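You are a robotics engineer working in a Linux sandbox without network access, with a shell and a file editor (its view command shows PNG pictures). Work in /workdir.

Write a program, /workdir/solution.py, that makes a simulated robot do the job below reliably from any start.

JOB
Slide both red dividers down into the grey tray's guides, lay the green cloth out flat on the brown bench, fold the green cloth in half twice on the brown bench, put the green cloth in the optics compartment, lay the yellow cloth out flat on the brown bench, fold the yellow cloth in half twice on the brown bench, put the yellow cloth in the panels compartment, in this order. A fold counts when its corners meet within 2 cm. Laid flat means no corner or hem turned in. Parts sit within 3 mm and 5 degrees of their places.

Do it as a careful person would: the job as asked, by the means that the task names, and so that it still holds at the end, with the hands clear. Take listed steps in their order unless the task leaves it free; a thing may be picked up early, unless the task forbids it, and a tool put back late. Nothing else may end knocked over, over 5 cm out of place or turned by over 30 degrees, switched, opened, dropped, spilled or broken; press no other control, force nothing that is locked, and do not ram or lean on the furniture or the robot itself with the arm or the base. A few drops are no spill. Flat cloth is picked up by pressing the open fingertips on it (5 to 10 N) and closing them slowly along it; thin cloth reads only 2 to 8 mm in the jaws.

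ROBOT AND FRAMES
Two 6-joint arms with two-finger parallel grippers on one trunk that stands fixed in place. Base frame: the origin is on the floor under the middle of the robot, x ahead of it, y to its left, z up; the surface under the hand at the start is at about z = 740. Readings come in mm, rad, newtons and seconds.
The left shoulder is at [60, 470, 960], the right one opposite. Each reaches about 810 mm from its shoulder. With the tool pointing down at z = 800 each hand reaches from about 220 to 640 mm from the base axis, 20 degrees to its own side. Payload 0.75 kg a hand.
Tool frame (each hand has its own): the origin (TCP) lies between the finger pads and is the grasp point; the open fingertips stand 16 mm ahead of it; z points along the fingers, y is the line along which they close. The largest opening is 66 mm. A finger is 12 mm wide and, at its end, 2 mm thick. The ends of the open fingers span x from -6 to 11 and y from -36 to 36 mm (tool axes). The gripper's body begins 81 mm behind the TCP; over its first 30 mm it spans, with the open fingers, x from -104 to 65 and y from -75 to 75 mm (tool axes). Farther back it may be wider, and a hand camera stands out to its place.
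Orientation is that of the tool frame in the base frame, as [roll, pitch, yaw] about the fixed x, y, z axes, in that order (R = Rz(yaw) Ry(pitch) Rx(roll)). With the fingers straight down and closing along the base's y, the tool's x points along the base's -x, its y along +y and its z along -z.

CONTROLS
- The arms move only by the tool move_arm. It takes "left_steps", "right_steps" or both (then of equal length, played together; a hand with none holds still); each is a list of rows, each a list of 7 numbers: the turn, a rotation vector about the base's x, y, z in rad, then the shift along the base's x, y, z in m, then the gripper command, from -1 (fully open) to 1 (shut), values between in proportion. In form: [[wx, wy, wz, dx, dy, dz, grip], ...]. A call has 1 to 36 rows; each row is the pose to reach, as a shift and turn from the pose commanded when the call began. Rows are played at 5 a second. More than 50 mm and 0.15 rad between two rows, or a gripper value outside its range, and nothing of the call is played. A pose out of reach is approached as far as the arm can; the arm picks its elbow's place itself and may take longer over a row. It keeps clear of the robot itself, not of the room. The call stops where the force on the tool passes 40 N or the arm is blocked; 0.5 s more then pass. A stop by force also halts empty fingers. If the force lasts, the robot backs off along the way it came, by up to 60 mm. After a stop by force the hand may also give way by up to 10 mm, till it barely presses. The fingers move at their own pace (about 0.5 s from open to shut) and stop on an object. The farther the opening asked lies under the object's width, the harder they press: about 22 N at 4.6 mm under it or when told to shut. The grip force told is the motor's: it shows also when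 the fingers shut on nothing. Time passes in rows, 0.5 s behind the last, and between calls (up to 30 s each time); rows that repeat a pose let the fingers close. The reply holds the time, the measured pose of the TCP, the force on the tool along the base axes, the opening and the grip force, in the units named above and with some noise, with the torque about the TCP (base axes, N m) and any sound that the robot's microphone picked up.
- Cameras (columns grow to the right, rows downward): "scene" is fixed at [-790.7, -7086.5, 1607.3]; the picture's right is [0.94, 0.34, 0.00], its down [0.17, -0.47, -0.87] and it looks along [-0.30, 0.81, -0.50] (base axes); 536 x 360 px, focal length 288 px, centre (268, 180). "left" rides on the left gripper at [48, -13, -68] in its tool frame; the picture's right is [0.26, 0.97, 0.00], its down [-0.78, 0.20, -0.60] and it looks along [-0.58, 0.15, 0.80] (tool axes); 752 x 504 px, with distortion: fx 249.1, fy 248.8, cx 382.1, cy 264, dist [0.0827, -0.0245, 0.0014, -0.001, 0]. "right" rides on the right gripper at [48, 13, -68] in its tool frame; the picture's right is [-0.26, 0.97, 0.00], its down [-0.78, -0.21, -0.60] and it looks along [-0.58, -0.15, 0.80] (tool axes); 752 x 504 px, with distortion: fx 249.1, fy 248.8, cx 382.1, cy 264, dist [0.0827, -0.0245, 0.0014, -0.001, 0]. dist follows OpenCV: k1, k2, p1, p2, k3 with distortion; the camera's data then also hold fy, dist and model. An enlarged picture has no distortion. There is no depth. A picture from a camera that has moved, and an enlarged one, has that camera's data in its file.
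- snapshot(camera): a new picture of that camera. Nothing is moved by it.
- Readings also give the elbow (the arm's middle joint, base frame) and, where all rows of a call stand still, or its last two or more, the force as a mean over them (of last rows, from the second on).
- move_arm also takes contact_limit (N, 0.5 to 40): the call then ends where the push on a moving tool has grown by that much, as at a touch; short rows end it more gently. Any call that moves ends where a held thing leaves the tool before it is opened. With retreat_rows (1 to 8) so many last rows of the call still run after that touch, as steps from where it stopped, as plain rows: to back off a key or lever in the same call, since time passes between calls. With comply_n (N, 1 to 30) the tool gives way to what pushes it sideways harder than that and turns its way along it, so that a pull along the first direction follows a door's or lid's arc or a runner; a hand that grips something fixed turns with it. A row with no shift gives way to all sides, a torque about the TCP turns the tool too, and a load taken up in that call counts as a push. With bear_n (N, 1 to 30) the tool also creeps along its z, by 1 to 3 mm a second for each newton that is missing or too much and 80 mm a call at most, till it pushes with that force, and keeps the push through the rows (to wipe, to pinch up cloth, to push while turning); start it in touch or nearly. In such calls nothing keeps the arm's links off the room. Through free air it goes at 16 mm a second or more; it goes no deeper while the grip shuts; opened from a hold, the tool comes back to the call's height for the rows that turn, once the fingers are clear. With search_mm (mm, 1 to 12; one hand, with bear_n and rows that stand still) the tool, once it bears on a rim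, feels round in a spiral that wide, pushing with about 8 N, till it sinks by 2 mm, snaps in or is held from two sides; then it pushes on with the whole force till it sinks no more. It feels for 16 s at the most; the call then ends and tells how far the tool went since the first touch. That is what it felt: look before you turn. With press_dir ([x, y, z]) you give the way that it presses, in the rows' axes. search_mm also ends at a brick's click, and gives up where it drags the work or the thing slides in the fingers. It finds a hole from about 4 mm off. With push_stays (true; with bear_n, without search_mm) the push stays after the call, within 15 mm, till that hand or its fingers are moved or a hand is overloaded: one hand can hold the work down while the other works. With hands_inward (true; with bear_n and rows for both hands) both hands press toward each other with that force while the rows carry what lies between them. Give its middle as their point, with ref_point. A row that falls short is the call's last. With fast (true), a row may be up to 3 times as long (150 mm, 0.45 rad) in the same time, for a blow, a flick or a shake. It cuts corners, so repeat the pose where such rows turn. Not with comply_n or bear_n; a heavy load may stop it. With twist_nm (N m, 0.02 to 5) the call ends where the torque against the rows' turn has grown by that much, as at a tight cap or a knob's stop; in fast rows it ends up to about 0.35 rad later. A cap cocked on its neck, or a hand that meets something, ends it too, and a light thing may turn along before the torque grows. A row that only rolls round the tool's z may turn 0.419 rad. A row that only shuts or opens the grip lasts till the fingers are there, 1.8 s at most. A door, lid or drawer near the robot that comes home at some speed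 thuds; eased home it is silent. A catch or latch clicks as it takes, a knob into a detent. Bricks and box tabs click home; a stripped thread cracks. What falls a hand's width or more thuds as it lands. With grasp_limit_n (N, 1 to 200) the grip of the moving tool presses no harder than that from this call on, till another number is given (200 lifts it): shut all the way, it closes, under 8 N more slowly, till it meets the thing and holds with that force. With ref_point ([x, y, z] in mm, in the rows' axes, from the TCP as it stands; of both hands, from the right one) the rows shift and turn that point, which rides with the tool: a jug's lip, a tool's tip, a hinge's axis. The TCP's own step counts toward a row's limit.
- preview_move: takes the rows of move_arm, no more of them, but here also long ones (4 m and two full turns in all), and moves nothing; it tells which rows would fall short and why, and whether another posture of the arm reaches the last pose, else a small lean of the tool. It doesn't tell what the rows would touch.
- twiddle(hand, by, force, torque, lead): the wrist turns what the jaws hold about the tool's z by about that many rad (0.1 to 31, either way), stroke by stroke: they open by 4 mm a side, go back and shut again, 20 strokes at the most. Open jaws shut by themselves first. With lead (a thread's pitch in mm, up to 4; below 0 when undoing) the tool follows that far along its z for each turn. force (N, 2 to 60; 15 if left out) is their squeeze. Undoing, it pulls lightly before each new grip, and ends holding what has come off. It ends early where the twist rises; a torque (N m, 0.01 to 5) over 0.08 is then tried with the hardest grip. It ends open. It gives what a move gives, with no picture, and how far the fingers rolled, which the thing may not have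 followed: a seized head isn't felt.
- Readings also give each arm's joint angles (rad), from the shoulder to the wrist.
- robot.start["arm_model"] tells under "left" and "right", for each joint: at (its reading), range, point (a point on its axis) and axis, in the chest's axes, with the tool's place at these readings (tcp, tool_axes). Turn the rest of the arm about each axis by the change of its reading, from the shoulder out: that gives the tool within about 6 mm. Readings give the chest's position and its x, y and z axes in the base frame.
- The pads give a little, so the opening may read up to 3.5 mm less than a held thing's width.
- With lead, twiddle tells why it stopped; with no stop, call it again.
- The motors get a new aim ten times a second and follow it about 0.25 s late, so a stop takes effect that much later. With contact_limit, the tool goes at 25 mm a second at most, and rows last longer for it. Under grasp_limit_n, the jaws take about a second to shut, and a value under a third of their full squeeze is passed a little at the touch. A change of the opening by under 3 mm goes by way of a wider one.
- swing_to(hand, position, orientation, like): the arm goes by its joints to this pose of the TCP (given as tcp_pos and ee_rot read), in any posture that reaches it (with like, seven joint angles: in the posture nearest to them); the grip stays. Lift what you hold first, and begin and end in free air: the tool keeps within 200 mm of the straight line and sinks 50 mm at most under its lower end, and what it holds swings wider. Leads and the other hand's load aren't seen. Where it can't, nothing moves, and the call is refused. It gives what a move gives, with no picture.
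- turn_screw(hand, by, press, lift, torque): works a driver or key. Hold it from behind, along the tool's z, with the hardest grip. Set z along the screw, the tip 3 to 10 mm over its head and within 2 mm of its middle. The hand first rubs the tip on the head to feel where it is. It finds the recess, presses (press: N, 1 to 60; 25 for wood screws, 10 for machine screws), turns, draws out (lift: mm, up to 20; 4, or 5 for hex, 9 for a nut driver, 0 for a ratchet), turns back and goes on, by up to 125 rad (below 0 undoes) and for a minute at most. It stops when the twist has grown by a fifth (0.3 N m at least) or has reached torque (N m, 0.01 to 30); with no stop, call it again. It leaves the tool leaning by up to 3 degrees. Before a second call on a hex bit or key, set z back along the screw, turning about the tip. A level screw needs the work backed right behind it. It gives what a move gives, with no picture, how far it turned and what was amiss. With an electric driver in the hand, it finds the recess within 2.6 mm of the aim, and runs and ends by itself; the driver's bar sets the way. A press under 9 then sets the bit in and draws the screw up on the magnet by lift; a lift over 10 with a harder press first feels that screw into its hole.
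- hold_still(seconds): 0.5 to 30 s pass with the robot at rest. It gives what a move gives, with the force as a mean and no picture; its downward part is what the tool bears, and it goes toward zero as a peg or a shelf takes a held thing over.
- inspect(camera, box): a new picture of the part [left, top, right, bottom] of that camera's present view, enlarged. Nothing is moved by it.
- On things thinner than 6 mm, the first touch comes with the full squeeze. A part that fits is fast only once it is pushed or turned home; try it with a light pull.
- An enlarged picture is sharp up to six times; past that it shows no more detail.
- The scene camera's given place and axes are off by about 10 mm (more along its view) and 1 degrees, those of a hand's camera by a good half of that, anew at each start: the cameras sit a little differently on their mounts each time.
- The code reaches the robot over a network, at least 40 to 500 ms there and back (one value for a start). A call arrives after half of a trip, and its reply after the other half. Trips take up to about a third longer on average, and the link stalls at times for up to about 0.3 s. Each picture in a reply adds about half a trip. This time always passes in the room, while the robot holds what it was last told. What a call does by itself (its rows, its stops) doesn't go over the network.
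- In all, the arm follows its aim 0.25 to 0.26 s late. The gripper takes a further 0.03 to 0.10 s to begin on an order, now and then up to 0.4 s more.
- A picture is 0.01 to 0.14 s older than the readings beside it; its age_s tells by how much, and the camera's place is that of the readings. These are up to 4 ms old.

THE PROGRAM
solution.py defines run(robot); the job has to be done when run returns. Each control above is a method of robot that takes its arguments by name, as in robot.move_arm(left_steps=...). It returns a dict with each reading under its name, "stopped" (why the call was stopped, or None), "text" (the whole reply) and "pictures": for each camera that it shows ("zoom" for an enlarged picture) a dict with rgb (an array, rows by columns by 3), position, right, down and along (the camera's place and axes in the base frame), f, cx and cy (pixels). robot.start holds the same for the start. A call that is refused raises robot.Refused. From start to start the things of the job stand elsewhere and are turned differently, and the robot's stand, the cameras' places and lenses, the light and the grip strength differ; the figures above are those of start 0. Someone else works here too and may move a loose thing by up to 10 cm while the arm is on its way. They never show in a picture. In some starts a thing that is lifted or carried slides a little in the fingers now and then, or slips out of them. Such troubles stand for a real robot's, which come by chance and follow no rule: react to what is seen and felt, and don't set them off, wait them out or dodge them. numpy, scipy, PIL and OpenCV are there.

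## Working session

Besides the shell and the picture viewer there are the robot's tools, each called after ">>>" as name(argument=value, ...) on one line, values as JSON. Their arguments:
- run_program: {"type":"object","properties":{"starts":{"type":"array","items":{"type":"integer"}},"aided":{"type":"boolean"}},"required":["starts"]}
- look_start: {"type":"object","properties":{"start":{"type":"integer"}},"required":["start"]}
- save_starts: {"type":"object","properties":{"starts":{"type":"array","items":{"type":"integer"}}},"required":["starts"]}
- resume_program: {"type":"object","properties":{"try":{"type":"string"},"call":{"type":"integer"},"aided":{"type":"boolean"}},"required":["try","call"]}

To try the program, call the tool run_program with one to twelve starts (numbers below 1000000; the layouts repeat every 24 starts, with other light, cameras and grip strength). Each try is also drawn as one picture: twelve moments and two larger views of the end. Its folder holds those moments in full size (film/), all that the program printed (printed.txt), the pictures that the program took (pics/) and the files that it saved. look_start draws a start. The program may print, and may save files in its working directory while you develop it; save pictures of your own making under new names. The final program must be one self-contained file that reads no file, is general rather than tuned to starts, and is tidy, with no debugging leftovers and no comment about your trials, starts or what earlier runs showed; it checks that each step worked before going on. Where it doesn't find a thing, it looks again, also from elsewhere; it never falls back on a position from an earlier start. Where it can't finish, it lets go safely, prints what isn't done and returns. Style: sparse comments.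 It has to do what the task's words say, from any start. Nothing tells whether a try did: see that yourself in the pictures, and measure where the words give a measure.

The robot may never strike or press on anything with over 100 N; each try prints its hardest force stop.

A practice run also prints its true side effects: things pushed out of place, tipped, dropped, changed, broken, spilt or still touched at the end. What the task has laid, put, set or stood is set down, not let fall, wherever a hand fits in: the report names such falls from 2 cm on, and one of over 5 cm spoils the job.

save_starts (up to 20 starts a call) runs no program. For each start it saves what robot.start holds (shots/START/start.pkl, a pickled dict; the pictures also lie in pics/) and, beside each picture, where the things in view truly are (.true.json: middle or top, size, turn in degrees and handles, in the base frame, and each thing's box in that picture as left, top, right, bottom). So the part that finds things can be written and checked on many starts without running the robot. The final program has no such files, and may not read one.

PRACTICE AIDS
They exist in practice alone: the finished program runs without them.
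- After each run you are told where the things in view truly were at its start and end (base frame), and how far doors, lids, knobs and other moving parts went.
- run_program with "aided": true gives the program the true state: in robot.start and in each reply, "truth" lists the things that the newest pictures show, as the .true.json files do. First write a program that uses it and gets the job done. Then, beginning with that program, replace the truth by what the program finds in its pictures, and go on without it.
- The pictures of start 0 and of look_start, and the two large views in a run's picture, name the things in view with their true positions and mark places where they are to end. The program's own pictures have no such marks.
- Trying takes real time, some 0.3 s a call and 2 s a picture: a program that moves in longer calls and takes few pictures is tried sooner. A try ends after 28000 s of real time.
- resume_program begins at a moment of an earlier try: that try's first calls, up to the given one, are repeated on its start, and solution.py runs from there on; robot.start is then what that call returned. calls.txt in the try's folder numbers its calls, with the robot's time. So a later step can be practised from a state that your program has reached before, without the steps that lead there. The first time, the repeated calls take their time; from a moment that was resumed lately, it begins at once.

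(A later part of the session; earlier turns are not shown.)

```bash
cd /workdir; cat src/p9*.py src/p7*.py src/pb_run.py
```

```text
class Spreader:
    """Finds one cloth and brings it to lie flat in front of the robot."""

    def __init__(self, cell, colour, views):
        self.cell, self.colour, self.hands = cell, colour, Hands(cell)
        self.edge = cell.scene.bench.corners()[:, 0].min()
        self.random = np.random.default_rng(0)
        # Where the hands last let go, and how likely it was a corner that they held.
        self.marks = []
        self.best, self.stale, self.missed, self.touches = 0.0, 0, 0, []
        self.locate(views)

    def locate(self, views):
        scene = self.cell.scene
        self.where = Sheet(views, self.colour, scene.tray, scene.bench.centre, reach=(400, 650), cell=4, height=10).centre

    def beside_tray(self, width):
        """The y nearest to the robot's middle at which something this wide lies clear of the tray."""
        return max(self.cell.scene.tray.corners()[:, 1].max() + 25 + width / 2, 0)

    @property
    def place(self):
        """The middle of the flat cloth."""
        return vec(max(self.edge + 13, 280) + CLOTH_SIDE / 2, self.beside_tray(CLOTH_SIDE))

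    def look(self, reach=230):
        """The cloth as both cameras see it from above."""
        cell = self.cell
        for attempt in range(4):
            cell.go({arm: (*cell.viewpoint(arm, raised(self.where)), MAX_OPENING) for arm in cell.arms}, rest=1)
            views = [cell.snap(arm, ring(self.where, reach) if reach < 400 else None) for arm in cell.arms]
            try:
                sheet = Sheet(views, self.colour, cell.scene.tray, self.where)
            except Failure:
                self.locate(cell.look_round())
            else:
                inside = norm(sheet.outline - self.where).max() < reach + 10
                self.where = sheet.centre
                if inside or sheet.sure.mean() > 0.97 or attempt > 1:
                    trace_sheet(self, sheet)  #dbg
                    return sheet
            reach = 400
        raise Failure(f"the {self.colour} cloth isn't in sight")

    def rated_tips(self, sheet):
        """The tips. What hung lowest is a corner, and now lies farthest from where the hands let go."""
        first = []
        if self.marks:
            offsets, span = sheet.outline - self.marks[0][0], self.marks[-1][0] - self.marks[0][0]
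            first = [np.argmax(np.abs(offsets @ across(span)) if span.any() else norm(offsets))]
        tips = sheet.tips(*first)
        for xy, trust in self.marks:
            tip = min(tips, key=lambda tip: norm(tip.xy - xy))
            if norm(tip.xy - xy) < 75:
                tip.trust, tip.held = max(0.8 * trust, 0.2) * np.interp(tip.angle, [1.8, 2.4], [1, 0.5]), True
        if first and not tips[0].held:
            tips[0].trust = np.interp(tips[0].angle, [1.9, 2.5], [1, 0.5])
        return tips[:7]

    def choose_pair(self, sheet, least, doubt):
        """Grips at the two tips that are most likely the ends of one hem, or None."""
        options, doubled = [], sheet.cover < 0.58
        for a, b in permutations(self.rated_tips(sheet), 2):
            length, stray = norm(b.xy - a.xy), sheet.waviness(a, b)
            # A square corner of a doubled cloth may be two corners.
            grips = [(top_grip if doubled and tip.angle > 1.25 and not tip.held else tip_grip)(tip) for tip in (a, b)]
            worth = a.trust * b.trust * np.interp(length, [140, 200, 245, 280, 310], [0.3, 0.7, 1, 1, 0.6])
            flaws = stray / 30 + abs(length - CLOTH_SIDE) / 40 + np.maximum(vec(a.angle, b.angle) - 1.75, 0).sum()
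            if a.held and b.held and doubled:
                worth *= 0.3
            elif flaws < 2 and doubled:
                worth += (2 - flaws) * max(a.trust, b.trust) / 2
            elif flaws < 2 and min(a.angle, b.angle) > 1.0:
                options.append((worth + 2 - flaws, hem_grips(sheet, a.index, b.index)))
            options.append((worth, grips))
        options = [(worth * np.exp(doubt * self.random.normal()), grips) for worth, grips in options
                   if worth > least and norm(grips[0].xy - grips[1].xy) > 135]
        for worth, grips in sorted(options, key=lambda option: -option[0])[:10]:
            choices = [dict(zip(self.cell.arms, order)) for order in (grips, grips[::-1])
                       if unit(order[0].xy - order[1].xy)[1] > -0.35]
            plans = [(plan[0], choice) for choice in choices for plan in [self.hands.plan(choice)] if plan]
            trace("pair" if plans else "no way", worth, [(g.xy.round().tolist(), g.opening, round(float(g.trust), 2)) for g in grips])  #dbg
            if plans:
                return min(plans, key=lambda plan: plan[0])[1]
        return None

    def lay(self, grips, sheet, turn_over):
        """Lifts the cloth with both hands and lays it down; one held by a hem keeps its face, or is turned over."""
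        cell, hands = self.cell, self.hands
        left, right = (grips[arm] for arm in cell.arms)
        by_hem = left.scoops
        outward = vec(-1 if by_hem and (left.jaw @ across(left.xy - right.xy) > 0) != turn_over else 1, 0)
        hands.take(grips, sheet if by_hem else None)
        trace_cloth(self, "took")  #dbg
        self.marks = []
        yaws = hands.lift_pair(raised((LIFTED_X, self.place[1]), 300))
        hands.check_hold(grips)
        if by_hem:
            yaws = {arm: -arm.side * np.pi / 2 for arm in yaws}
        hands.stretch(CLOTH_SIDE - 2 * CORNER_INSET if by_hem else 1.35 * CLOTH_SIDE)
        hands.check_hold(grips)
        y = self.beside_tray(norm(cell.left.tip - cell.right.tip) + (2 * CORNER_INSET if by_hem else 70))
        x = self.place[0] + outward[0] * (CLOTH_SIDE / 2 - HEM_DEPTH + 2) if by_hem else self.edge + 300
        if outward[0] > 0:
            hands.drape(y, self.edge, x, yaws)
        else:
            hands.fling(y, x, yaws)
        trace_cloth(self, f"laid {outward[0]}")  #dbg
        self.marks = [(arm.tip[:2], grips[arm].trust) for arm in cell.arms]
        self.where = vec(x, y) - 105 * outward
        hands.release(cell.arms, outward, 12)

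    def lift_by_tip(self, sheet, arm, missed=0):
        """Takes a tip with one hand, or a heap by its middle, and lifts the cloth clear of the bench."""
        tray = self.cell.scene.tray
        tips = sorted(self.rated_tips(sheet), key=lambda tip: -tip.trust * norm(tip.xy - sheet.centre) * self.random.uniform(1, 1.3))
        grips = [(top_grip if missed % 2 or tip.angle > 1.3 else tip_grip)(tip) for tip in tips]
        spots = [sheet.centre] + [(sheet.centre + tip.xy) / 2 for tip in tips]
        if tray.clearance(sheet.centre) < 30:
            spots = sorted(sheet.points[::7], key=lambda xy: norm(compartments(tray) - xy).min())[:1] + spots
        heap = [Grip(xy, across(direction(arm.bearing(xy))), 60, 0.3) for xy in spots]
        for grip in heap + grips if missed > 1 or tray.clearance(sheet.centre) < 0 else grips + heap:
            in_tray = tray.clearance(grip.xy) < 0
            if (not in_tray or norm(compartments(tray) - grip.xy).min() < 40) and self.hands.plan({arm: grip}):
                break
        else:
            raise Failure(f"the {self.colour} cloth is out of reach")
        self.hands.take({arm: grip}, floor=in_tray * (TRAY_FLOOR - BENCH_Z))
        self.marks = []
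        inward = arm.shoulder[:2] + direction(arm.bearing(arm.tip)) * np.clip(norm((arm.tip - arm.shoulder)[:2]), 330, 560)
        inward[0] = max(inward[0], self.edge + 90)
        self.cell.move({arm: [self.hands.held_pose(arm, raised(arm.tip, 170), *yaw_and_lean(arm.pose[1])),
                              self.hands.held_pose(arm, raised(inward, 365), arm.bearing(arm.tip))]}, step=30)
        self.hands.check_hold([arm])
        return grip.trust

    def draw_out(self, arm, trust=0.3):
        """Lays the cloth that hangs from this hand out in a line that both hands reach."""
        cell, hands, way = self.cell, self.hands, vec(0, arm.side)
        start = vec(self.place[0] - 5, self.beside_tray(200) - 85 if arm is cell.left else 100)
        top, room = raised(start, 365), np.inf if arm is cell.left else start[1] - cell.scene.tray.corners()[:, 1].max() - 50
        cell.move({arm: [hands.held_pose(arm, raised(arm.tip, 365), arm.bearing(arm.tip)), hands.held_pose(arm, top, arm.bearing(top))],
                   cell.other(arm): [(*cell.viewpoint(cell.other(arm), raised(start, 110), height=300, back=350), MAX_OPENING)]},
                  step=30, rest=3)
        hands.check_hold([arm])
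        length = np.clip(hang_length(cell.snap(cell.other(arm)), self.colour, arm.tip), 170, 360)
        trace("hang", length, true_cloth(self.colour) and I(arm.tip[2] - true_cloth(self.colour)[0][:, 2]))  #dbg
        path = [(0, min(length + 15, 365)), (25, length - 20), (0.6 * length, 0.42 * length), (length, 30), (length + 25, 8)]
        cell.move({arm: [hands.held_pose(arm, raised(start + way * min(far, room), height), arm.bearing(start), -0.4 * way * far / length)
                         for far, height in path]}, step=22, rest=1)
        self.marks = [(arm.tip[:2], trust)]
        self.where = arm.tip[:2] - way * min(length, room) / 2
        hands.release([arm], way, 12)

    def make_room(self, other_cloth):
        """Moves this cloth out of the way of the work on the other one."""
        cell, arm = self.cell, self.cell.left
        zones = [Box(raised((self.place[0] + 100, self.beside_tray(400))), np.eye(3), [265, 195, 1]),
                 Box(raised(self.place + [-50, 140]), np.eye(3), [120, 200, 1])]
        for attempt in range(5):
            sheet = self.look()
            if min(zone.clearance(sheet.outline).min() for zone in zones) > 10 - 15 * attempt:
                return
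            grid = Plan(cell.scene.bench.centre, (350, 600), 15).xy.reshape(-1, 2)
            grid = grid[np.abs(norm(grid - arm.shoulder[:2]) - 490) < 130]
            room = np.min([zone.clearance(grid) for zone in zones]
                          + [norm(grid - other_cloth) - 90, -cell.scene.bench.clearance(grid)], 0)
            goal = grid[np.argmax(np.minimum(room, 150) - 0.05 * norm(grid - self.place))]
            trace("park", goal, room.max())  #dbg
            try:
                self.lift_by_tip(sheet, arm, attempt)
                cell.move({arm: [self.hands.held_pose(arm, raised(goal, height), arm.bearing(goal))
                                 for height in (365, 365, 365, 200, 20)]}, step=22, rest=1)
                self.where = goal
            except Failure as failure:
                trace_failure(failure)  #dbg
            self.put_down()

    def lies_square(self, sheet):
        return sheet.cover > 0.94 and np.abs(sheet.measures()[1] - CLOTH_SIDE).max() < 13.5 \
            and norm(sheet.centre - self.place) < 28

    def touch_due(self, sheet):
        """What a cloth that lies square still needs before it is folded, or None."""
        corners, _, gaps = sheet.measures()
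        skew = np.ptp(norm(corners[:2] - corners[2:]))
        for touch, flaw, limits in ((self.square_up, skew, (7, 11)), (self.smooth_corners, gaps.max(), (7.5, 11))):
            done = self.touches.count(touch)
            if done < len(limits) and flaw > limits[done]:
                return touch
        return None

    def lies_flat(self, sheet):
        return self.lies_square(sheet) and not self.touch_due(sheet) and sheet.measures()[2].max() < 11

    def smooth_corners(self, sheet):
        """Strokes out the corners that are turned in."""
        corners, _, gaps = sheet.measures()
        for pair in ((0, 3), (1, 2)):
            self.hands.smooth({arm: (corners[i], unit(corners[i] - sheet.centre)) for arm, i in zip(self.cell.arms, pair)
                               if gaps[i] > 6.5}, min(2.2 * gaps[list(pair)].max() + 16, 62))

    def square_up(self, sheet):
        """Draws the shorter diagonal out to the length of the other one."""
        corners = quadrangle(sheet.outline)
        diagonals = corners[:2] - corners[2:]
        short = norm(diagonals).argmin()
        way = unit(diagonals[short])
        self.hands.draw_apart({arm: Grip(corner - arm.side * 24 * way, way, 0, 0.5)
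                               for arm, corner in zip(self.cell.arms, corners[short::2])}, np.ptp(norm(diagonals)) / 2 + 6)

    def spread(self, sheet):
        """One step toward lying flat."""
        cell = self.cell
        touch = not self.missed and self.lies_square(sheet) and self.touch_due(sheet)
        if touch:
            self.touches.append(touch)
            return touch(sheet)
        self.best, self.stale = (sheet.cover, 0) if sheet.cover > self.best + 0.03 else (self.best, self.stale + 1)
        # A corner that no stroke brings out is tucked under.
        turn_over, self.touches = self.smooth_corners in self.touches or self.stale % 3 == 2, []
        astray = cell.scene.bench.clearance(sheet.outline).max() > 15 or cell.scene.tray.clearance(sheet.centre) < 30
        grips = None
        if sheet.cover > 0.33 or self.marks:
            least = 0.12 if self.stale < 4 or sheet.cover > 0.7 else 0.9
            grips = self.choose_pair(sheet, least, 0.07 * self.stale + 0.3 * self.missed)
        if grips:
            return self.lay(grips, sheet, turn_over)
        arm = cell.left if (sheet.centre[1] > -60) != (self.missed % 3 == 2) else cell.right
        self.draw_out(arm, self.lift_by_tip(sheet, arm, self.missed + astray))
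        self.best = 0.0

    def put_down(self):
        """Lowers whatever the hands hold to the bench, and lets go."""
        cell, hands = self.cell, self.hands
        holding = [arm for arm in cell.arms if hands.holds(arm)]
        with suppress(Failure):
            if len(holding) == 1 and holding[0].tip[2] > BENCH_Z + 150:
                return self.draw_out(holding[0])
        if holding:
            middle = np.mean([arm.tip for arm in holding], 0)
            shift = vec(max(self.edge + 0.6 * (middle[2] - BENCH_Z) - middle[0], 0), 0, 0)
            self.where = (middle + shift)[:2]
            with suppress(Failure):
                cell.move({arm: [hands.held_pose(arm, tip, *yaw_and_lean(arm.pose[1])) for tip in
                                 (arm.tip + shift, raised(arm.tip + shift, 14 + 40 * (cell.scene.tray.clearance(arm.tip) < 25)))]
                           for arm in holding}, step=22)
        cell.let_go()
CLOTH_SIDE = 262.0


class Tip:
    """A point that stands out of a silhouette."""

    def __init__(self, index, xy, outward, angle):
        self.index, self.xy, self.outward, self.angle, self.held = index, xy, outward, angle, False
        # Where a fold crosses a hem the outline is blunt; a corner is square or sharper.
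        self.trust = 0.5 * np.clip((2.2 - angle) / 0.55, 0.1, 1)


class Sheet:
    """A cloth's silhouette on the bench, with its outline anticlockwise at every mm."""

    def __init__(self, views, colour, tray, centre, reach=380.0, cell=1.5, height=2.0):
        self.views, self.colour, self.plan = views, colour, Plan(centre, reach, cell)
        cloth, bare = np.zeros((2,) + self.plan.xy.shape[:2], bool)
        on_tray = tray.clearance(self.plan.xy) < 4
        for view in views:
            masks, laid = view.masks(), self.plan.lookup(view, height)
            cloth |= laid(masks[colour])
            bare |= laid(masks["wood"] & ~masks[colour]) | on_tray & laid(~masks[colour] & ~view.fingers(3))
        parts = blobs(opened(cloth & ~bare, 1), 300 / cell ** 2)
        if not parts:
            raise Failure(f"the {colour} cloth isn't in sight")
        self.mask = parts[0]
        self.outline = evenly_spaced(self.plan.world(max(contours(self.mask, cv2.RETR_EXTERNAL), key=len)[::-1]))
        self.sure = sample(grown(bare, 5 / cell), self.plan.cells(self.outline))
        self.points = self.plan.xy[self.mask]
        self.centre, self.cover = self.points.mean(0), len(self.points) * (cell / CLOTH_SIDE) ** 2

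    def tips(self, *first):
        """The outline's convex points: those of the indices given, then the sharpest first."""
        loop, tips = self.outline, []
        chords = [(np.roll(loop, span, 0) - loop, np.roll(loop, -span, 0) - loop) for span in (14, 28)]
        angles = np.mean([(heading(back) - heading(on)) % (2 * np.pi) for back, on in chords], 0)
        for i in [*first, *np.argsort(angles)]:
            if angles[i] > 2.5 and len(tips) > 2:
                break
            if all(abs(wrap(i - tip.index, len(loop))) > 35 for tip in tips):
                tips.append(Tip(i, loop[i], -unit(unit(chords[1][0][i]) + unit(chords[1][1][i])), angles[i]))
        return tips

    def waviness(self, a, b):
        """How far the outline strays from the straight line, from one tip on to another."""
        part = np.roll(self.outline, -a.index, 0)[:(b.index - a.index) % len(self.outline)]
        return np.abs((part - a.xy) @ across(unit(b.xy - a.xy))).max()

    def measures(self):
        """The corners of its quadrangle, the sides' lengths, and how far the outline keeps off each corner."""
        corners = quadrangle(self.outline)
        return corners, norm(np.roll(corners, -1, 0) - corners), norm(self.outline[:, None] - corners).min(0)

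    def edge(self, index):
        """A point of the outline, and the way out of the cloth there."""
        before, point, after = self.outline[(index + np.array([-10, 0, 10])) % len(self.outline)]
        return point, across(unit(before - after))

    def rim_seen(self, view):
        """Where a view shows the cloth's edge against the bench."""
        masks = view.masks()
        pixels = np.vstack([np.zeros((0, 2))] + contours(masks[self.colour]))
        keep = sample(grown(masks["wood"] & ~masks[self.colour], 4) & ~view.fingers(5), pixels) & view.shows(pixels, 3)
        return view.on_plane(pixels[keep], 2.0)[:, :2]

    def motion_seen(self, views, xy, radius, spread, shift=(0.0, 0.0)):
        """How the outline round this point has moved, as a function of points, and how well it fits then."""
        points = np.vstack([self.rim_seen(view) for view in views])
        points = points[norm(points - xy - shift) < radius]
        points = points[np.unique(np.rint(points / 1.5), axis=0, return_index=True)[1]]
        normals = across(unit(np.roll(self.outline, 3, 0) - np.roll(self.outline, -3, 0)))
        x = start = np.r_[shift, 0]

        def undone(y):
            return xy + (points - xy - y[:2]) @ rot_z(y[2])[:2, :2]

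        for scale in (16, 8, 4, 2, 1.5) if len(points) > 15 else ():
            nearest = norm(undone(x)[:, None] - self.outline).argmin(1)
            x = robust_fit(lambda y: ((undone(y) - self.outline[nearest]) * normals[nearest]).sum(1), x, spread,
                           scale, start, 20 / len(points) * max(1, scale / 3) ** 2, steps=2)
        misfit = np.median(norm(undone(x) - self.outline[nearest])) if len(points) > 15 else np.inf
        trace("motion", x[:2], np.degrees(x[2]), misfit, len(points))  #dbg
        return lambda point: xy + x[:2] + rot_z(x[2])[:2, :2] @ (point - xy), misfit


def evenly_spaced(loop):
    loop = gaussian_filter1d(loop, 1.0, axis=0, mode="wrap")
    loop = np.vstack([loop, loop[:1]])
    way = np.r_[0, np.cumsum(norm(np.diff(loop, axis=0)))]
    at = np.arange(0, way[-1])
    return np.stack([np.interp(at, way, loop[:, 0]), np.interp(at, way, loop[:, 1])], 1)


def quadrangle(outline):
    """The corners of the four lines that follow an outline best: far left, near left, near right, far right."""
    centre, yaw, half = rectangle(outline)
    if abs(yaw) > np.pi / 4:
        yaw, half = wrap(yaw, np.pi / 2), half[::-1]
    lines = []
    for k in range(4):
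        normal = direction(yaw + k * np.pi / 2)
        along, out = (outline - centre) @ across(normal), (outline - centre) @ normal
        keep = (np.abs(along) < 0.85 * half[1 - k % 2]) & (out > 0.6 * half[k % 2])
        x = vec(half[k % 2], 0)
        for scale in (10, 4, 2):
            x = robust_fit(lambda y: out[keep] - y[0] - y[1] * along[keep], x, [50, 0.3], scale, prior=x)
        lines.append(np.r_[normal - x[1] * across(normal), x[0]])
    return np.array([centre + np.linalg.solve([a[:2], b[:2]], [a[2], b[2]]) for a, b in zip(lines, lines[1:] + lines[:1])])


def overshoot(outline, corners):
    """How far an outline stands out of a quadrangle."""
    return ((corners - outline[:, None]) * across(unit(np.roll(corners, -1, 0) - corners))).sum(2).max()


def hang_length(view, colour, top):
    """How far a cloth hangs below the point that holds it."""
    parts = blobs(view.masks()[colour], 60)
    if not parts:
        raise Failure(f"the {colour} cloth isn't in sight")
    rays, facing = view.rays(np.vstack(contours(parts[0]))) @ view.R.T, unit((top - view.p) * [1, 1, 0])
    points = view.p + rays * ((top - view.p) @ facing / np.maximum(rays @ facing, 1e-3))[:, None]
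    return top[2] - points[:, 2].min()
CLOTHS = (("green", "OPTICS"), ("yellow", "PANELS"))


def lettering(ink):
    """A line of print, cut out and brought to a standard size and contrast."""
    left, top, width, height = cv2.boundingRect((ink > 0.5 * ink.max()).astype(np.uint8))
    line = cv2.resize(ink[top:top + height, left:left + width].astype(np.float32), (96, 20), interpolation=cv2.INTER_AREA)
    line = cv2.GaussianBlur(line, (0, 0), 1.2)
    return (line - line.mean()) / (line.std() + 1e-6)


def label_likeness(view, tray, middle, words):
    """How much the label on a compartment's floor looks like each of the words."""
    offsets = Plan((0, 0), COMPARTMENT_HALF[::-1] - 12, 0.5).xy[..., ::-1] @ tray.R[:2, :2].T
    pixels = view.project(raised(middle + offsets, TRAY_FLOOR - BENCH_Z)).astype(np.float32)
    floor = cv2.remap(view.rgb.mean(2).astype(np.float32), pixels[..., 0], pixels[..., 1], cv2.INTER_LINEAR)
    paper = cv2.morphologyEx(floor, cv2.MORPH_CLOSE, disc(8))
    labels = blobs(shrunk(paper > (np.median(paper) + np.percentile(paper, 98)) / 2, 3), 3000)
    if not labels:
        return np.zeros(len(words))
    seen = lettering((paper - floor) * labels[0])
    printed = [lettering(cv2.putText(np.zeros((100, 400), np.uint8), word, (10, 70), cv2.FONT_HERSHEY_SIMPLEX, 2, 255, 8))
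               for word in words]
    return vec(*(max((seen * line).mean(), (seen[::-1, ::-1] * line).mean()) for line in printed))


def read_labels(cell, words):
    """The index of each word's compartment."""
    for _ in range(3):
        near, far = (label_likeness(cell.look_at_compartment(middle), cell.scene.tray, middle, words)
                     for middle in compartments(cell.scene.tray))
        lead = near[0] + far[1] - near[1] - far[0]
        trace("labels", near, far)  #dbg
        if abs(lead) > 0.15:
            return (0, 1) if lead > 0 else (1, 0)
        cell.look_into_tray()
    raise Failure("the compartments' labels can't be read")


def run(robot):
    cell = Cell(robot)
    left_to_do = ["both dividers into their guides"] + [f"the {colour} cloth into {word}" for colour, word in CLOTHS]
    try:
        views = cell.survey()
        trace_start(robot, cell)  #dbg
        DividerWork(cell, views).run()
        left_to_do.pop(0)
        places = read_labels(cell, [word for _, word in CLOTHS])
        cell.let_go()
        first, second = (ClothWork(cell, colour, views) for colour, _ in CLOTHS)
        second.make_room(first.where)
        for work, place in zip((first, second), places):
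            work.run(place)
            left_to_do.pop(0)
    except (Failure, robot.Refused) as failure:
        trace_failure(failure)  #dbg
        print(f"Not done: {', '.join(left_to_do)} ({failure}).")
    with suppress(Failure, robot.Refused):
        cell.let_go()
```

```bash
cd /workdir; cat src/p0*.py src/p1*.py
```

```text
"""Sets two dividers into a tray, then spreads, folds and stows two cloths.

Lengths are in mm and angles in rad. The arms' readings are corrected by a model that is
fitted, at each start, to the edges of the bench, the tray and the fingers in the pictures.
"""
from contextlib import suppress
from itertools import permutations

import cv2
import numpy as np
from scipy.ndimage import gaussian_filter1d, map_coordinates
from scipy.spatial.transform import Rotation

BENCH_Z = 740.0
TRAY_HALF = np.array([201.0, 94.0, 17.0])
TRAY_FLOOR = BENCH_Z + 4
SLOT_OFFSET = 20.7
COMPARTMENT_OFFSET = 112.0
COMPARTMENT_HALF = np.array([85.0, 90.0])
DIVIDER_HALF = np.array([89.5, 6.0, 22.0])
MAX_OPENING = 66.0
UP = np.array([0.0, 0.0, 1.0])
TOOL_DOWN = np.diag([-1.0, 1.0, -1.0])


class Failure(Exception):
    """A step that could not be completed."""


def vec(*values):
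    return np.array(values, float)


def norm(v):
    return np.linalg.norm(v, axis=-1)


def unit(v):
    return v / np.maximum(norm(v), 1e-12)[..., None]


def wrap(angle, period=2 * np.pi):
    return (angle + period / 2) % period - period / 2


def heading(v):
    return np.arctan2(v[..., 1], v[..., 0])


def direction(angle):
    return np.stack([np.cos(angle), np.sin(angle)], -1)


def across(v):
    return np.stack([-v[..., 1], v[..., 0]], -1)


def raised(xy, height=0.0):
    """The point at this height above the bench."""
    xy = np.asarray(xy, float)[..., :2]
    return np.concatenate([xy, np.full(xy.shape[:-1] + (1,), BENCH_Z + height)], -1)


def ring(xy, radius):
    return raised(xy[:2] + radius * direction(np.arange(8) * np.pi / 4))


def rot(w):
    return Rotation.from_rotvec(w).as_matrix()


def rot_z(angle):
    return rot(UP * angle)


def rotvec(R):
    return Rotation.from_matrix(R).as_rotvec()


def apply(R, v):
    return (R @ v[..., None])[..., 0]


def orthonormal(R):
    u, _, v = np.linalg.svd(R)
    return u @ v


def tool_rotation(yaw, lean=(0.0, 0.0)):
    """Fingers down and the camera facing yaw, then the fingertips swung by the vector lean."""
    return rot(vec(lean[1], -lean[0], 0)) @ rot_z(yaw) @ TOOL_DOWN


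def yaw_and_lean(R):
    lean = unit(R[:2, 2]) * np.arccos(np.clip(-R[2, 2], -1, 1))
    return heading(-(rot(vec(-lean[1], lean[0], 0)) @ R)[:, 0]), lean


CORNER_SIGNS = np.array([[x, y, z] for x in (-1, 1) for y in (-1, 1) for z in (-1, 1)], float)


class Box:
    def __init__(self, centre, R, half):
        self.centre, self.R, self.half = np.array(centre, float), R, np.array(half, float)

    def corners(self):
        return self.centre + (CORNER_SIGNS * self.half) @ self.R.T

    def local(self, points):
        return (points - self.centre) @ self.R

    def moved(self, shift, turn=(0.0, 0.0, 0.0)):
        return Box(self.centre + shift, rot(np.array(turn, float)) @ self.R, self.half)

    def clearance(self, xy):
        """Distance in the plan from the box's footprint, negative inside."""
        axes = unit(self.R[:2, 0])
        axes = np.stack([axes, across(axes)], 1)
        half = np.abs((self.corners() - self.centre)[:, :2] @ axes).max(0)
        d = np.abs((np.asarray(xy)[..., :2] - self.centre[:2]) @ axes) - half
        return norm(np.maximum(d, 0)) + np.minimum(d.max(-1), 0)

    def outline(self, eye):
        """Corner index pairs of the silhouette, ordered so that their planes face outward."""
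        seen, corners, pairs = self.local(eye), self.corners(), []
        for i, signs in enumerate(CORNER_SIGNS):
            for axis in range(3):
                faces = np.delete(signs * seen > self.half, axis)
                if signs[axis] < 0 and faces[0] != faces[1]:
                    j = i + (4 >> axis)
                    inward = np.cross(corners[i] - eye, corners[j] - eye) @ (self.centre - eye) > 0
                    pairs.append((j, i) if inward else (i, j))
        return np.array(pairs, int).reshape(-1, 2)


def robust_fit(residuals, x, spread, scale, prior=0.0, weight=1.0, steps=3):
    """Gauss-Newton with a Cauchy loss of width scale and a Gaussian prior of this spread."""
    x, spread = np.array(x, float), np.array(spread, float)
    for _ in range(steps):
        r = residuals(x)
        J = np.stack([(residuals(x + d) - r) / 1e-4 for d in np.diag(spread * 1e-4)], 1)
        w = weight / (scale ** 2 + r ** 2)
        H = J.T @ (J * w[:, None]) + np.eye(len(x))
        x -= spread * np.linalg.solve(H, J.T @ (w * r) + (x - prior) / spread)
    return x
JOINTS = [0, 1, 3, 4, 5, 6]
TIP = vec(3, 0, 16)
# Joint offsets, sag of four joints, shift and tilt of the shoulder, shift and turn of the camera.
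ERROR_SPREAD = np.r_[0.03, 0.03, 0.03, 0.07, 0.05, 0.09, [0.006] * 4, 15, 10, 10, 0.015, 0.015,
                     1.0, 1.0, 1.5, [0.007] * 3]

# How far a joint trails its command by friction, sinks under the arm's weight, and gives to 1 N mm.
DEAD_BAND = vec(4.3, 10, 7, 1, 2, 4) / 1000
SAG = vec(0, 7, 5.5, 0, 3, 0) / 1000
GIVE = 4e-6

# Spheres round a hand, from its fingertips: centre and radius.
HAND_SPHERES = np.array([[0, 0, -15, 25], [0, 25, -60, 33], [0, -25, -60, 33], [0, 50, -108, 30], [0, -50, -108, 30],
                         [-75, 0, -112, 35], [-85, 0, -150, 35], [42, 0, -92, 28], [0, 0, -115, 50], [0, 0, -170, 45],
                         [0, 0, -216, 45]], float)
# The robot keeps its hands ahead of its stand, up to this height.
STAND_FRONT, STAND_TOP = 168.0, 900.0


class Arm:
    """One arm's kinematics. Poses are those of the point between the fingertips' ends."""

    def __init__(self, name, start):
        model, chest = start["arm_model"][name], np.array(start["chest position"])
        self.name = name
        self.side = 1 if name == "left" else -1
        self.at = np.array(model["at"])[JOINTS]
        self.limits = np.array(model["range"])[JOINTS]
        self.axes = unit(np.array(model["axis"])[JOINTS])
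        self.points = np.array(model["point"])[JOINTS] + chest
        self.tcp = np.array(model["tcp"]) + chest
        self.shoulder = self.points[1]
        upper = self.points[2] - self.shoulder
        self.links = norm(np.diff([self.shoulder, self.points[2], self.points[4], self.tcp], axis=0))
        self.crank = np.arctan2(norm(upper[:2]), upper[2]) - self.at[1]
        self.errors = np.zeros(len(ERROR_SPREAD))
        self.read(start)
        self.lead, self.aimed = np.zeros(6), self.fine_q
        camera = start["pictures"][name]
        self.told_mount = (self.read_R.T @ (camera["position"] - self.read_p), self.read_R.T @ camera_axes(camera))
        self.mount = self.told_mount
        self.opening, self.push = MAX_OPENING, 0.0

    def read(self, reply):
        self.q = np.array(reply[self.name + "_joint angles"])[JOINTS]
        self.read_p = np.array(reply[self.name + "_tcp_pos"], float)
        self.read_R = Rotation.from_euler("xyz", reply[self.name + "_ee_rot"]).as_matrix()
        self.fine_q = self.joints(self.read_p, self.read_R)[0]
        self.width = reply[self.name + "_width"]
        self.force = np.array(reply[self.name + "_wrist_force"], float)

    def follow(self, picture):
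        """Brings the pose up to date from the camera's place in a new picture."""
        self.read_R = camera_axes(picture) @ self.told_mount[1].T
        self.read_p = picture["position"] - self.read_R @ self.told_mount[0]
        self.fine_q = self.joints(self.read_p, self.read_R)[0]

    def posture(self, q):
        """Joint axes, points on them, and the weight's torque about each."""
        R, t, axes, points = np.eye(3), np.zeros(3), [], []
        for axis, point, turn in zip(self.axes, self.points, rot(self.axes * (q - self.at)[:, None])):
            axes.append(R @ axis)
            points.append(R @ point + t)
            t, R = t + R @ (point - turn @ point), R @ turn
        axes, points = np.array(axes), np.array(points)
        masses = (points[[1, 2, 4]] + [points[2], points[4], R @ self.tcp + t]) / 2
        levers = np.array([(masses[first:] - points[j]).sum(0) for j, first in enumerate([0, 0, 1, 1, 2, 2])])
        return axes, points, (np.cross(levers, -UP) * axes).sum(1) / [300, 300, 300, 100, 100, 100]

    def true_camera(self, posture, p, R, errors):
        """The camera's true pose from its told one; takes stacks of poses as well."""
        axes, points, torque = posture
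        offsets = errors[:6] + torque * np.r_[0, errors[6:10], 0]
        p, R = p + R @ errors[15:18], R @ rot(errors[18:21])
        for j in range(5, -1, -1):
            turn = rot(axes[..., j, :] * offsets[..., j, None])
            p, R = points[..., j, :] + apply(turn, p - points[..., j, :]), turn @ R
        tilt = rot(np.r_[errors[13:15], 0])
        return self.shoulder + apply(tilt, p - self.shoulder) + errors[10:13], tilt @ R

    def true_pose(self, q, p, R):
        p, R = self.true_camera(self.posture(q), p + R @ self.told_mount[0], R @ self.told_mount[1], self.errors)
        R = R @ self.mount[1].T
        return p + R @ (TIP - self.mount[0]), R

    @property
    def pose(self):
        return self.true_pose(self.q, self.read_p, self.read_R)

    @property
    def tip(self):
        return self.pose[0]

    def joints(self, tcp, R):
        """Joint angles for a pose as read, and the reach left over."""
        upper, fore, hand = self.links
        w = tcp - hand * R[:, 2] - self.shoulder
        spare = upper + fore - norm(w)
        d = np.clip(norm(w), 50, upper + fore - 1e-3)
        line, swing = np.arctan2(norm(w[:2]), w[2]), heading(w)
        lift = line - np.arccos((upper ** 2 + d ** 2 - fore ** 2) / (2 * upper * d)) - self.crank
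        slope = line + np.arccos((fore ** 2 + d ** 2 - upper ** 2) / (2 * fore * d))
        along = np.r_[np.sin(slope) * direction(swing), np.cos(slope)]
        level = np.r_[across(direction(swing)), 0]
        hinge = unit(np.cross(along, R[:, 2]))
        roll = np.arctan2(np.cross(level, hinge) @ along, level @ hinge)
        spin = np.arctan2(np.cross(hinge, R[:, 1]) @ R[:, 2], hinge @ R[:, 1])
        pitch = np.arccos(np.clip(along @ R[:, 2], -1, 1))
        return vec(swing, lift, slope - lift, roll, pitch, spin) * [-self.side, 1, 1, -self.side, 1, -self.side], spare

    def reading_for(self, tip, R, rounds=2):
        """The pose to read when the fingertips truly are at this one."""
        read_p, read_R = tip - R @ TIP, R
        for _ in range(rounds):
            true_p, true_R = self.true_pose(self.joints(read_p, read_R)[0], read_p, read_R)
            turn = R @ true_R.T
            read_p, read_R = tip + turn @ (read_p - true_p), turn @ read_R
        return read_p, read_R

    def commands(self, rows):
        """The present command, then those under which the soft joints follow these poses and push down."""
        self.lead = np.clip(self.lead + self.aimed - self.fine_q, -DEAD_BAND, DEAD_BAND)
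        self.aimed, aims = self.fine_q, []
        for p, R, _, push in [(self.read_p, self.read_R, self.opening, self.push)] + rows:
            q = self.joints(p, R)[0]
            self.lead = np.clip(self.lead + 6 * (q - self.aimed), -DEAD_BAND, DEAD_BAND)
            self.aimed = q
            axes, points, torque = self.posture(q)
            levers = np.cross(axes, p + R @ TIP - points)[:, 2]
            turns = axes * (self.lead - SAG * torque - GIVE * push * levers)[:, None]
            aims.append((p + np.cross(turns, p - points).sum(0), rot(turns.sum(0)) @ R))
        return aims

    def arrived(self, origin, stopped):
        """A joint that has moved far trails by its dead band, wherever it came to rest."""
        slid = np.clip(np.abs(self.fine_q - origin) / (5 * DEAD_BAND), 0, 1)
        self.aimed = self.aimed + slid * (self.fine_q - self.aimed)
        if stopped:
            self.lead, self.aimed, self.push = np.zeros(6), self.fine_q, 0.0

    def ease(self, tip, R, exact=False):
        """How well a pose can be taken: below 0 it can't, from 1 on with room to spare."""
        q, spare = self.joints(*(self.reading_for(tip, R, 1) if exact else (tip - R @ TIP, R)))
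        room = np.minimum(q - self.limits[:, 0], self.limits[:, 1] - q).min()
        return min((spare - (6 if exact else 14)) / 20, (room - 0.15) / 0.3, (q[4] - 0.25) / 0.3,
                   (1.5 - abs(q[3])) / 0.5, stand_gap(tip, R) / 20)

    def within_reach(self, p, R):
        q, spare = self.joints(p, R)
        return spare > -2 and (q > self.limits[:, 0]).all() and (q < self.limits[:, 1]).all()

    def spheres(self, tip, R):
        """Spheres round the hand and the forearm."""
        elbow, wrist = self.posture(self.joints(tip - R @ TIP, R)[0])[1][[2, 4]]
        return np.vstack([hand_spheres(tip, R), np.c_[np.linspace(wrist, elbow, 6)[1:], np.full(5, 45)]])

    def bearing(self, point):
        return heading(point[:2] - self.shoulder[:2])

    def reaching(self, tip, yaw, max_lean=0.65, wanted=0.6, lean=(0.0, 0.0), outward=None):
        """The orientation nearest to the one asked in which the point is reached, or None."""
        outward = direction(self.bearing(tip)) if outward is None else outward
        best, found = 0.0, None
        for extra in sorted(np.arange(-0.3, max_lean + 0.01, 0.05), key=abs):
            total = np.array(lean) + extra * outward
            if norm(total) <= max_lean + 0.01:
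                R = tool_rotation(yaw, total)
                ease = self.ease(tip, R)
                if ease >= wanted:
                    return R
                if ease > best:
                    best, found = ease, R
        return found

    def between(self, start, end, share):
        """Poses on the way, turning so that the wrist doesn't pass its limit."""
        states = []
        for p, R in (start, end):
            yaw, lean = yaw_and_lean(R)
            bearing = self.bearing(p - R[:, 2] * self.links[2])
            states.append(np.r_[p, bearing + wrap(yaw - bearing), lean])
        return [(s[:3], tool_rotation(s[3], s[4:])) for s in states[0] + np.outer(share, states[1] - states[0])]


def camera_axes(picture):
    return orthonormal(np.stack([picture["right"], picture["down"], picture["along"]], 1))


def grip_value(opening):
    return float(np.clip(1 - 2 * opening / MAX_OPENING, -1, 1))


def hand_spheres(tip, R):
    return np.c_[tip + HAND_SPHERES[:, :3] @ R.T, HAND_SPHERES[:, 3]]


def spheres_gap(a, b):
    return (norm(a[:, None, :3] - b[:, :3]) - a[:, 3, None] - b[:, 3]).min()


def hands_gap(pose, other):
    return spheres_gap(hand_spheres(*pose[:2]), hand_spheres(*other[:2]))


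def stand_gap(tip, R):
    x, _, z, radius = hand_spheres(tip, R)[:-1].T
    return (np.maximum(x - STAND_FRONT, z - STAND_TOP) - radius).min()


class Motion:
    """Moves the hands, in true coordinates."""

    def __init__(self, robot):
        self.robot = robot
        self.left, self.right = self.arms = [Arm(name, robot.start) for name in ("left", "right")]
        self.stopped = None

    def other(self, arm):
        return self.left if arm is self.right else self.right

    def note(self, reply):
        self.stopped = reply["stopped"]
        for arm in self.arms:
            arm.read(reply)
        trace_reply(self, reply)  #dbg

    def play(self, tracks, **options):
        """Plays, for each arm, rows of (position, orientation, opening, push) in its readings' terms.

        Cloth that shifts in the fingers can end a call as if it had left them; the rows then go on.
        """
        for _ in range(5):
            if self.send(tracks, **options) or "left the tool" not in self.stopped:
                break
            done = np.argmin(np.sum([[norm(row[0] - arm.read_p) + abs(row[2] - arm.width) for row in track]
                                     for arm, track in tracks.items()], 0))
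            tracks = {arm: track[done:] for arm, track in tracks.items()}
        return not self.stopped

    def send(self, tracks, **options):
        origins = {arm: arm.fine_q for arm in tracks}
        aims = {arm: arm.commands(track) for arm, track in tracks.items()}
        for first in range(0, max(map(len, tracks.values())), 36):
            steps = {}
            for arm, track in tracks.items():
                (p0, R0), *poses = aims[arm][first:first + 37]
                openings = [row[2] for row in track[first:first + 36]]
                steps[arm.name + "_steps"] = [[*map(float, np.r_[rotvec(R @ R0.T), (p - p0) / 1000]), grip_value(w)]
                                              for (p, R), w in zip(poses, openings)]
                arm.opening, arm.push = track[first:first + 36][-1][2:]
            trace_call(steps, options)  #dbg
            reply = self.robot.move_arm(**steps, **options)
            self.note(reply)
            if "out of reach" in reply["text"] and any(norm(arm.read_p - track[:first + 36][-1][0]) > 20
                                                       for arm, track in tracks.items()):
                self.stopped = self.stopped or "fell short"
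            if self.stopped:
                break
        for arm in tracks:
            arm.arrived(origins[arm], self.stopped)
        return not self.stopped

    def move(self, paths, step=35.0, turn=0.125, rest=0, push=0.0, **options):
        """Takes each arm along its waypoints (tip, R) or (tip, R, opening), all in time; rests with a push."""
        legs = max(map(len, paths.values()))
        last = {arm: (*arm.pose, arm.opening) for arm in paths}
        tracks = {arm: [] for arm in paths}
        least_gap = min(8, hands_gap(self.left.pose, self.right.pose) - 2)
        for leg in range(legs):
            goals = {arm: (*path[min(leg, len(path) - 1)], last[arm][2])[:3] for arm, path in paths.items()}
            count = 1
            while True:
                rows, need, ways = {}, 0.0, {arm: [arm.pose] * count for arm in self.arms}
                share = np.arange(1, count + 1) / count
                for arm, goal in goals.items():
                    ways[arm] = arm.between(last[arm][:2], goal[:2], share)
                    poses = [arm.reading_for(*pose) for pose in ways[arm]]
                    rows[arm] = [(*pose, last[arm][2] + s * (goal[2] - last[arm][2]), 0.0) for pose, s in zip(poses, share)]
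                    chain = (tracks[arm][-1:] or [(arm.read_p, arm.read_R)]) + poses
                    for a, b in zip(chain, chain[1:]):
                        need = max(need, norm(b[0] - a[0]) / step, norm(rotvec(b[1] @ a[1].T)) / turn)
                if need <= 1.03:
                    break
                if count > 150:
                    raise Failure(f"no smooth way for the {' and '.join(arm.name for arm in paths)} arm")
                count = max(count + 1, min(int(count * need), 4 * count + 8))
            if min(map(hands_gap, *ways.values())) < least_gap:
                raise Failure("the hands would meet")
            for arm in paths:
                if not all(arm.within_reach(*row[:2]) for row in rows[arm][min(2, count - 1):]):
                    raise Failure(f"the way is out of the {arm.name} arm's reach")
                tracks[arm] += rows[arm]
            last = goals
        return self.play({arm: track + [(*track[-1][:3], push)] * rest for arm, track in tracks.items()}, **options)

    def settle(self, goals, within=1.5, tries=3):
        """Corrects what the soft joints leave of the way to these poses; height counts less."""
        for _ in range(tries):
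            off = {arm: [goal] for arm, goal in goals.items() if norm((goal[0] - arm.tip) * [1, 1, 0.5]) > within}
            if not off or not self.move(off, rest=1):
                break

    def set_opening(self, openings, rows=1, **options):
        return self.play({arm: [(arm.read_p, arm.read_R, w, arm.push) for w in np.linspace(arm.opening, goal, rows + 1)[1:]]
                          for arm, goal in openings.items()}, **options)

    def wait(self, seconds):
        self.note(self.robot.hold_still(seconds=seconds))
```

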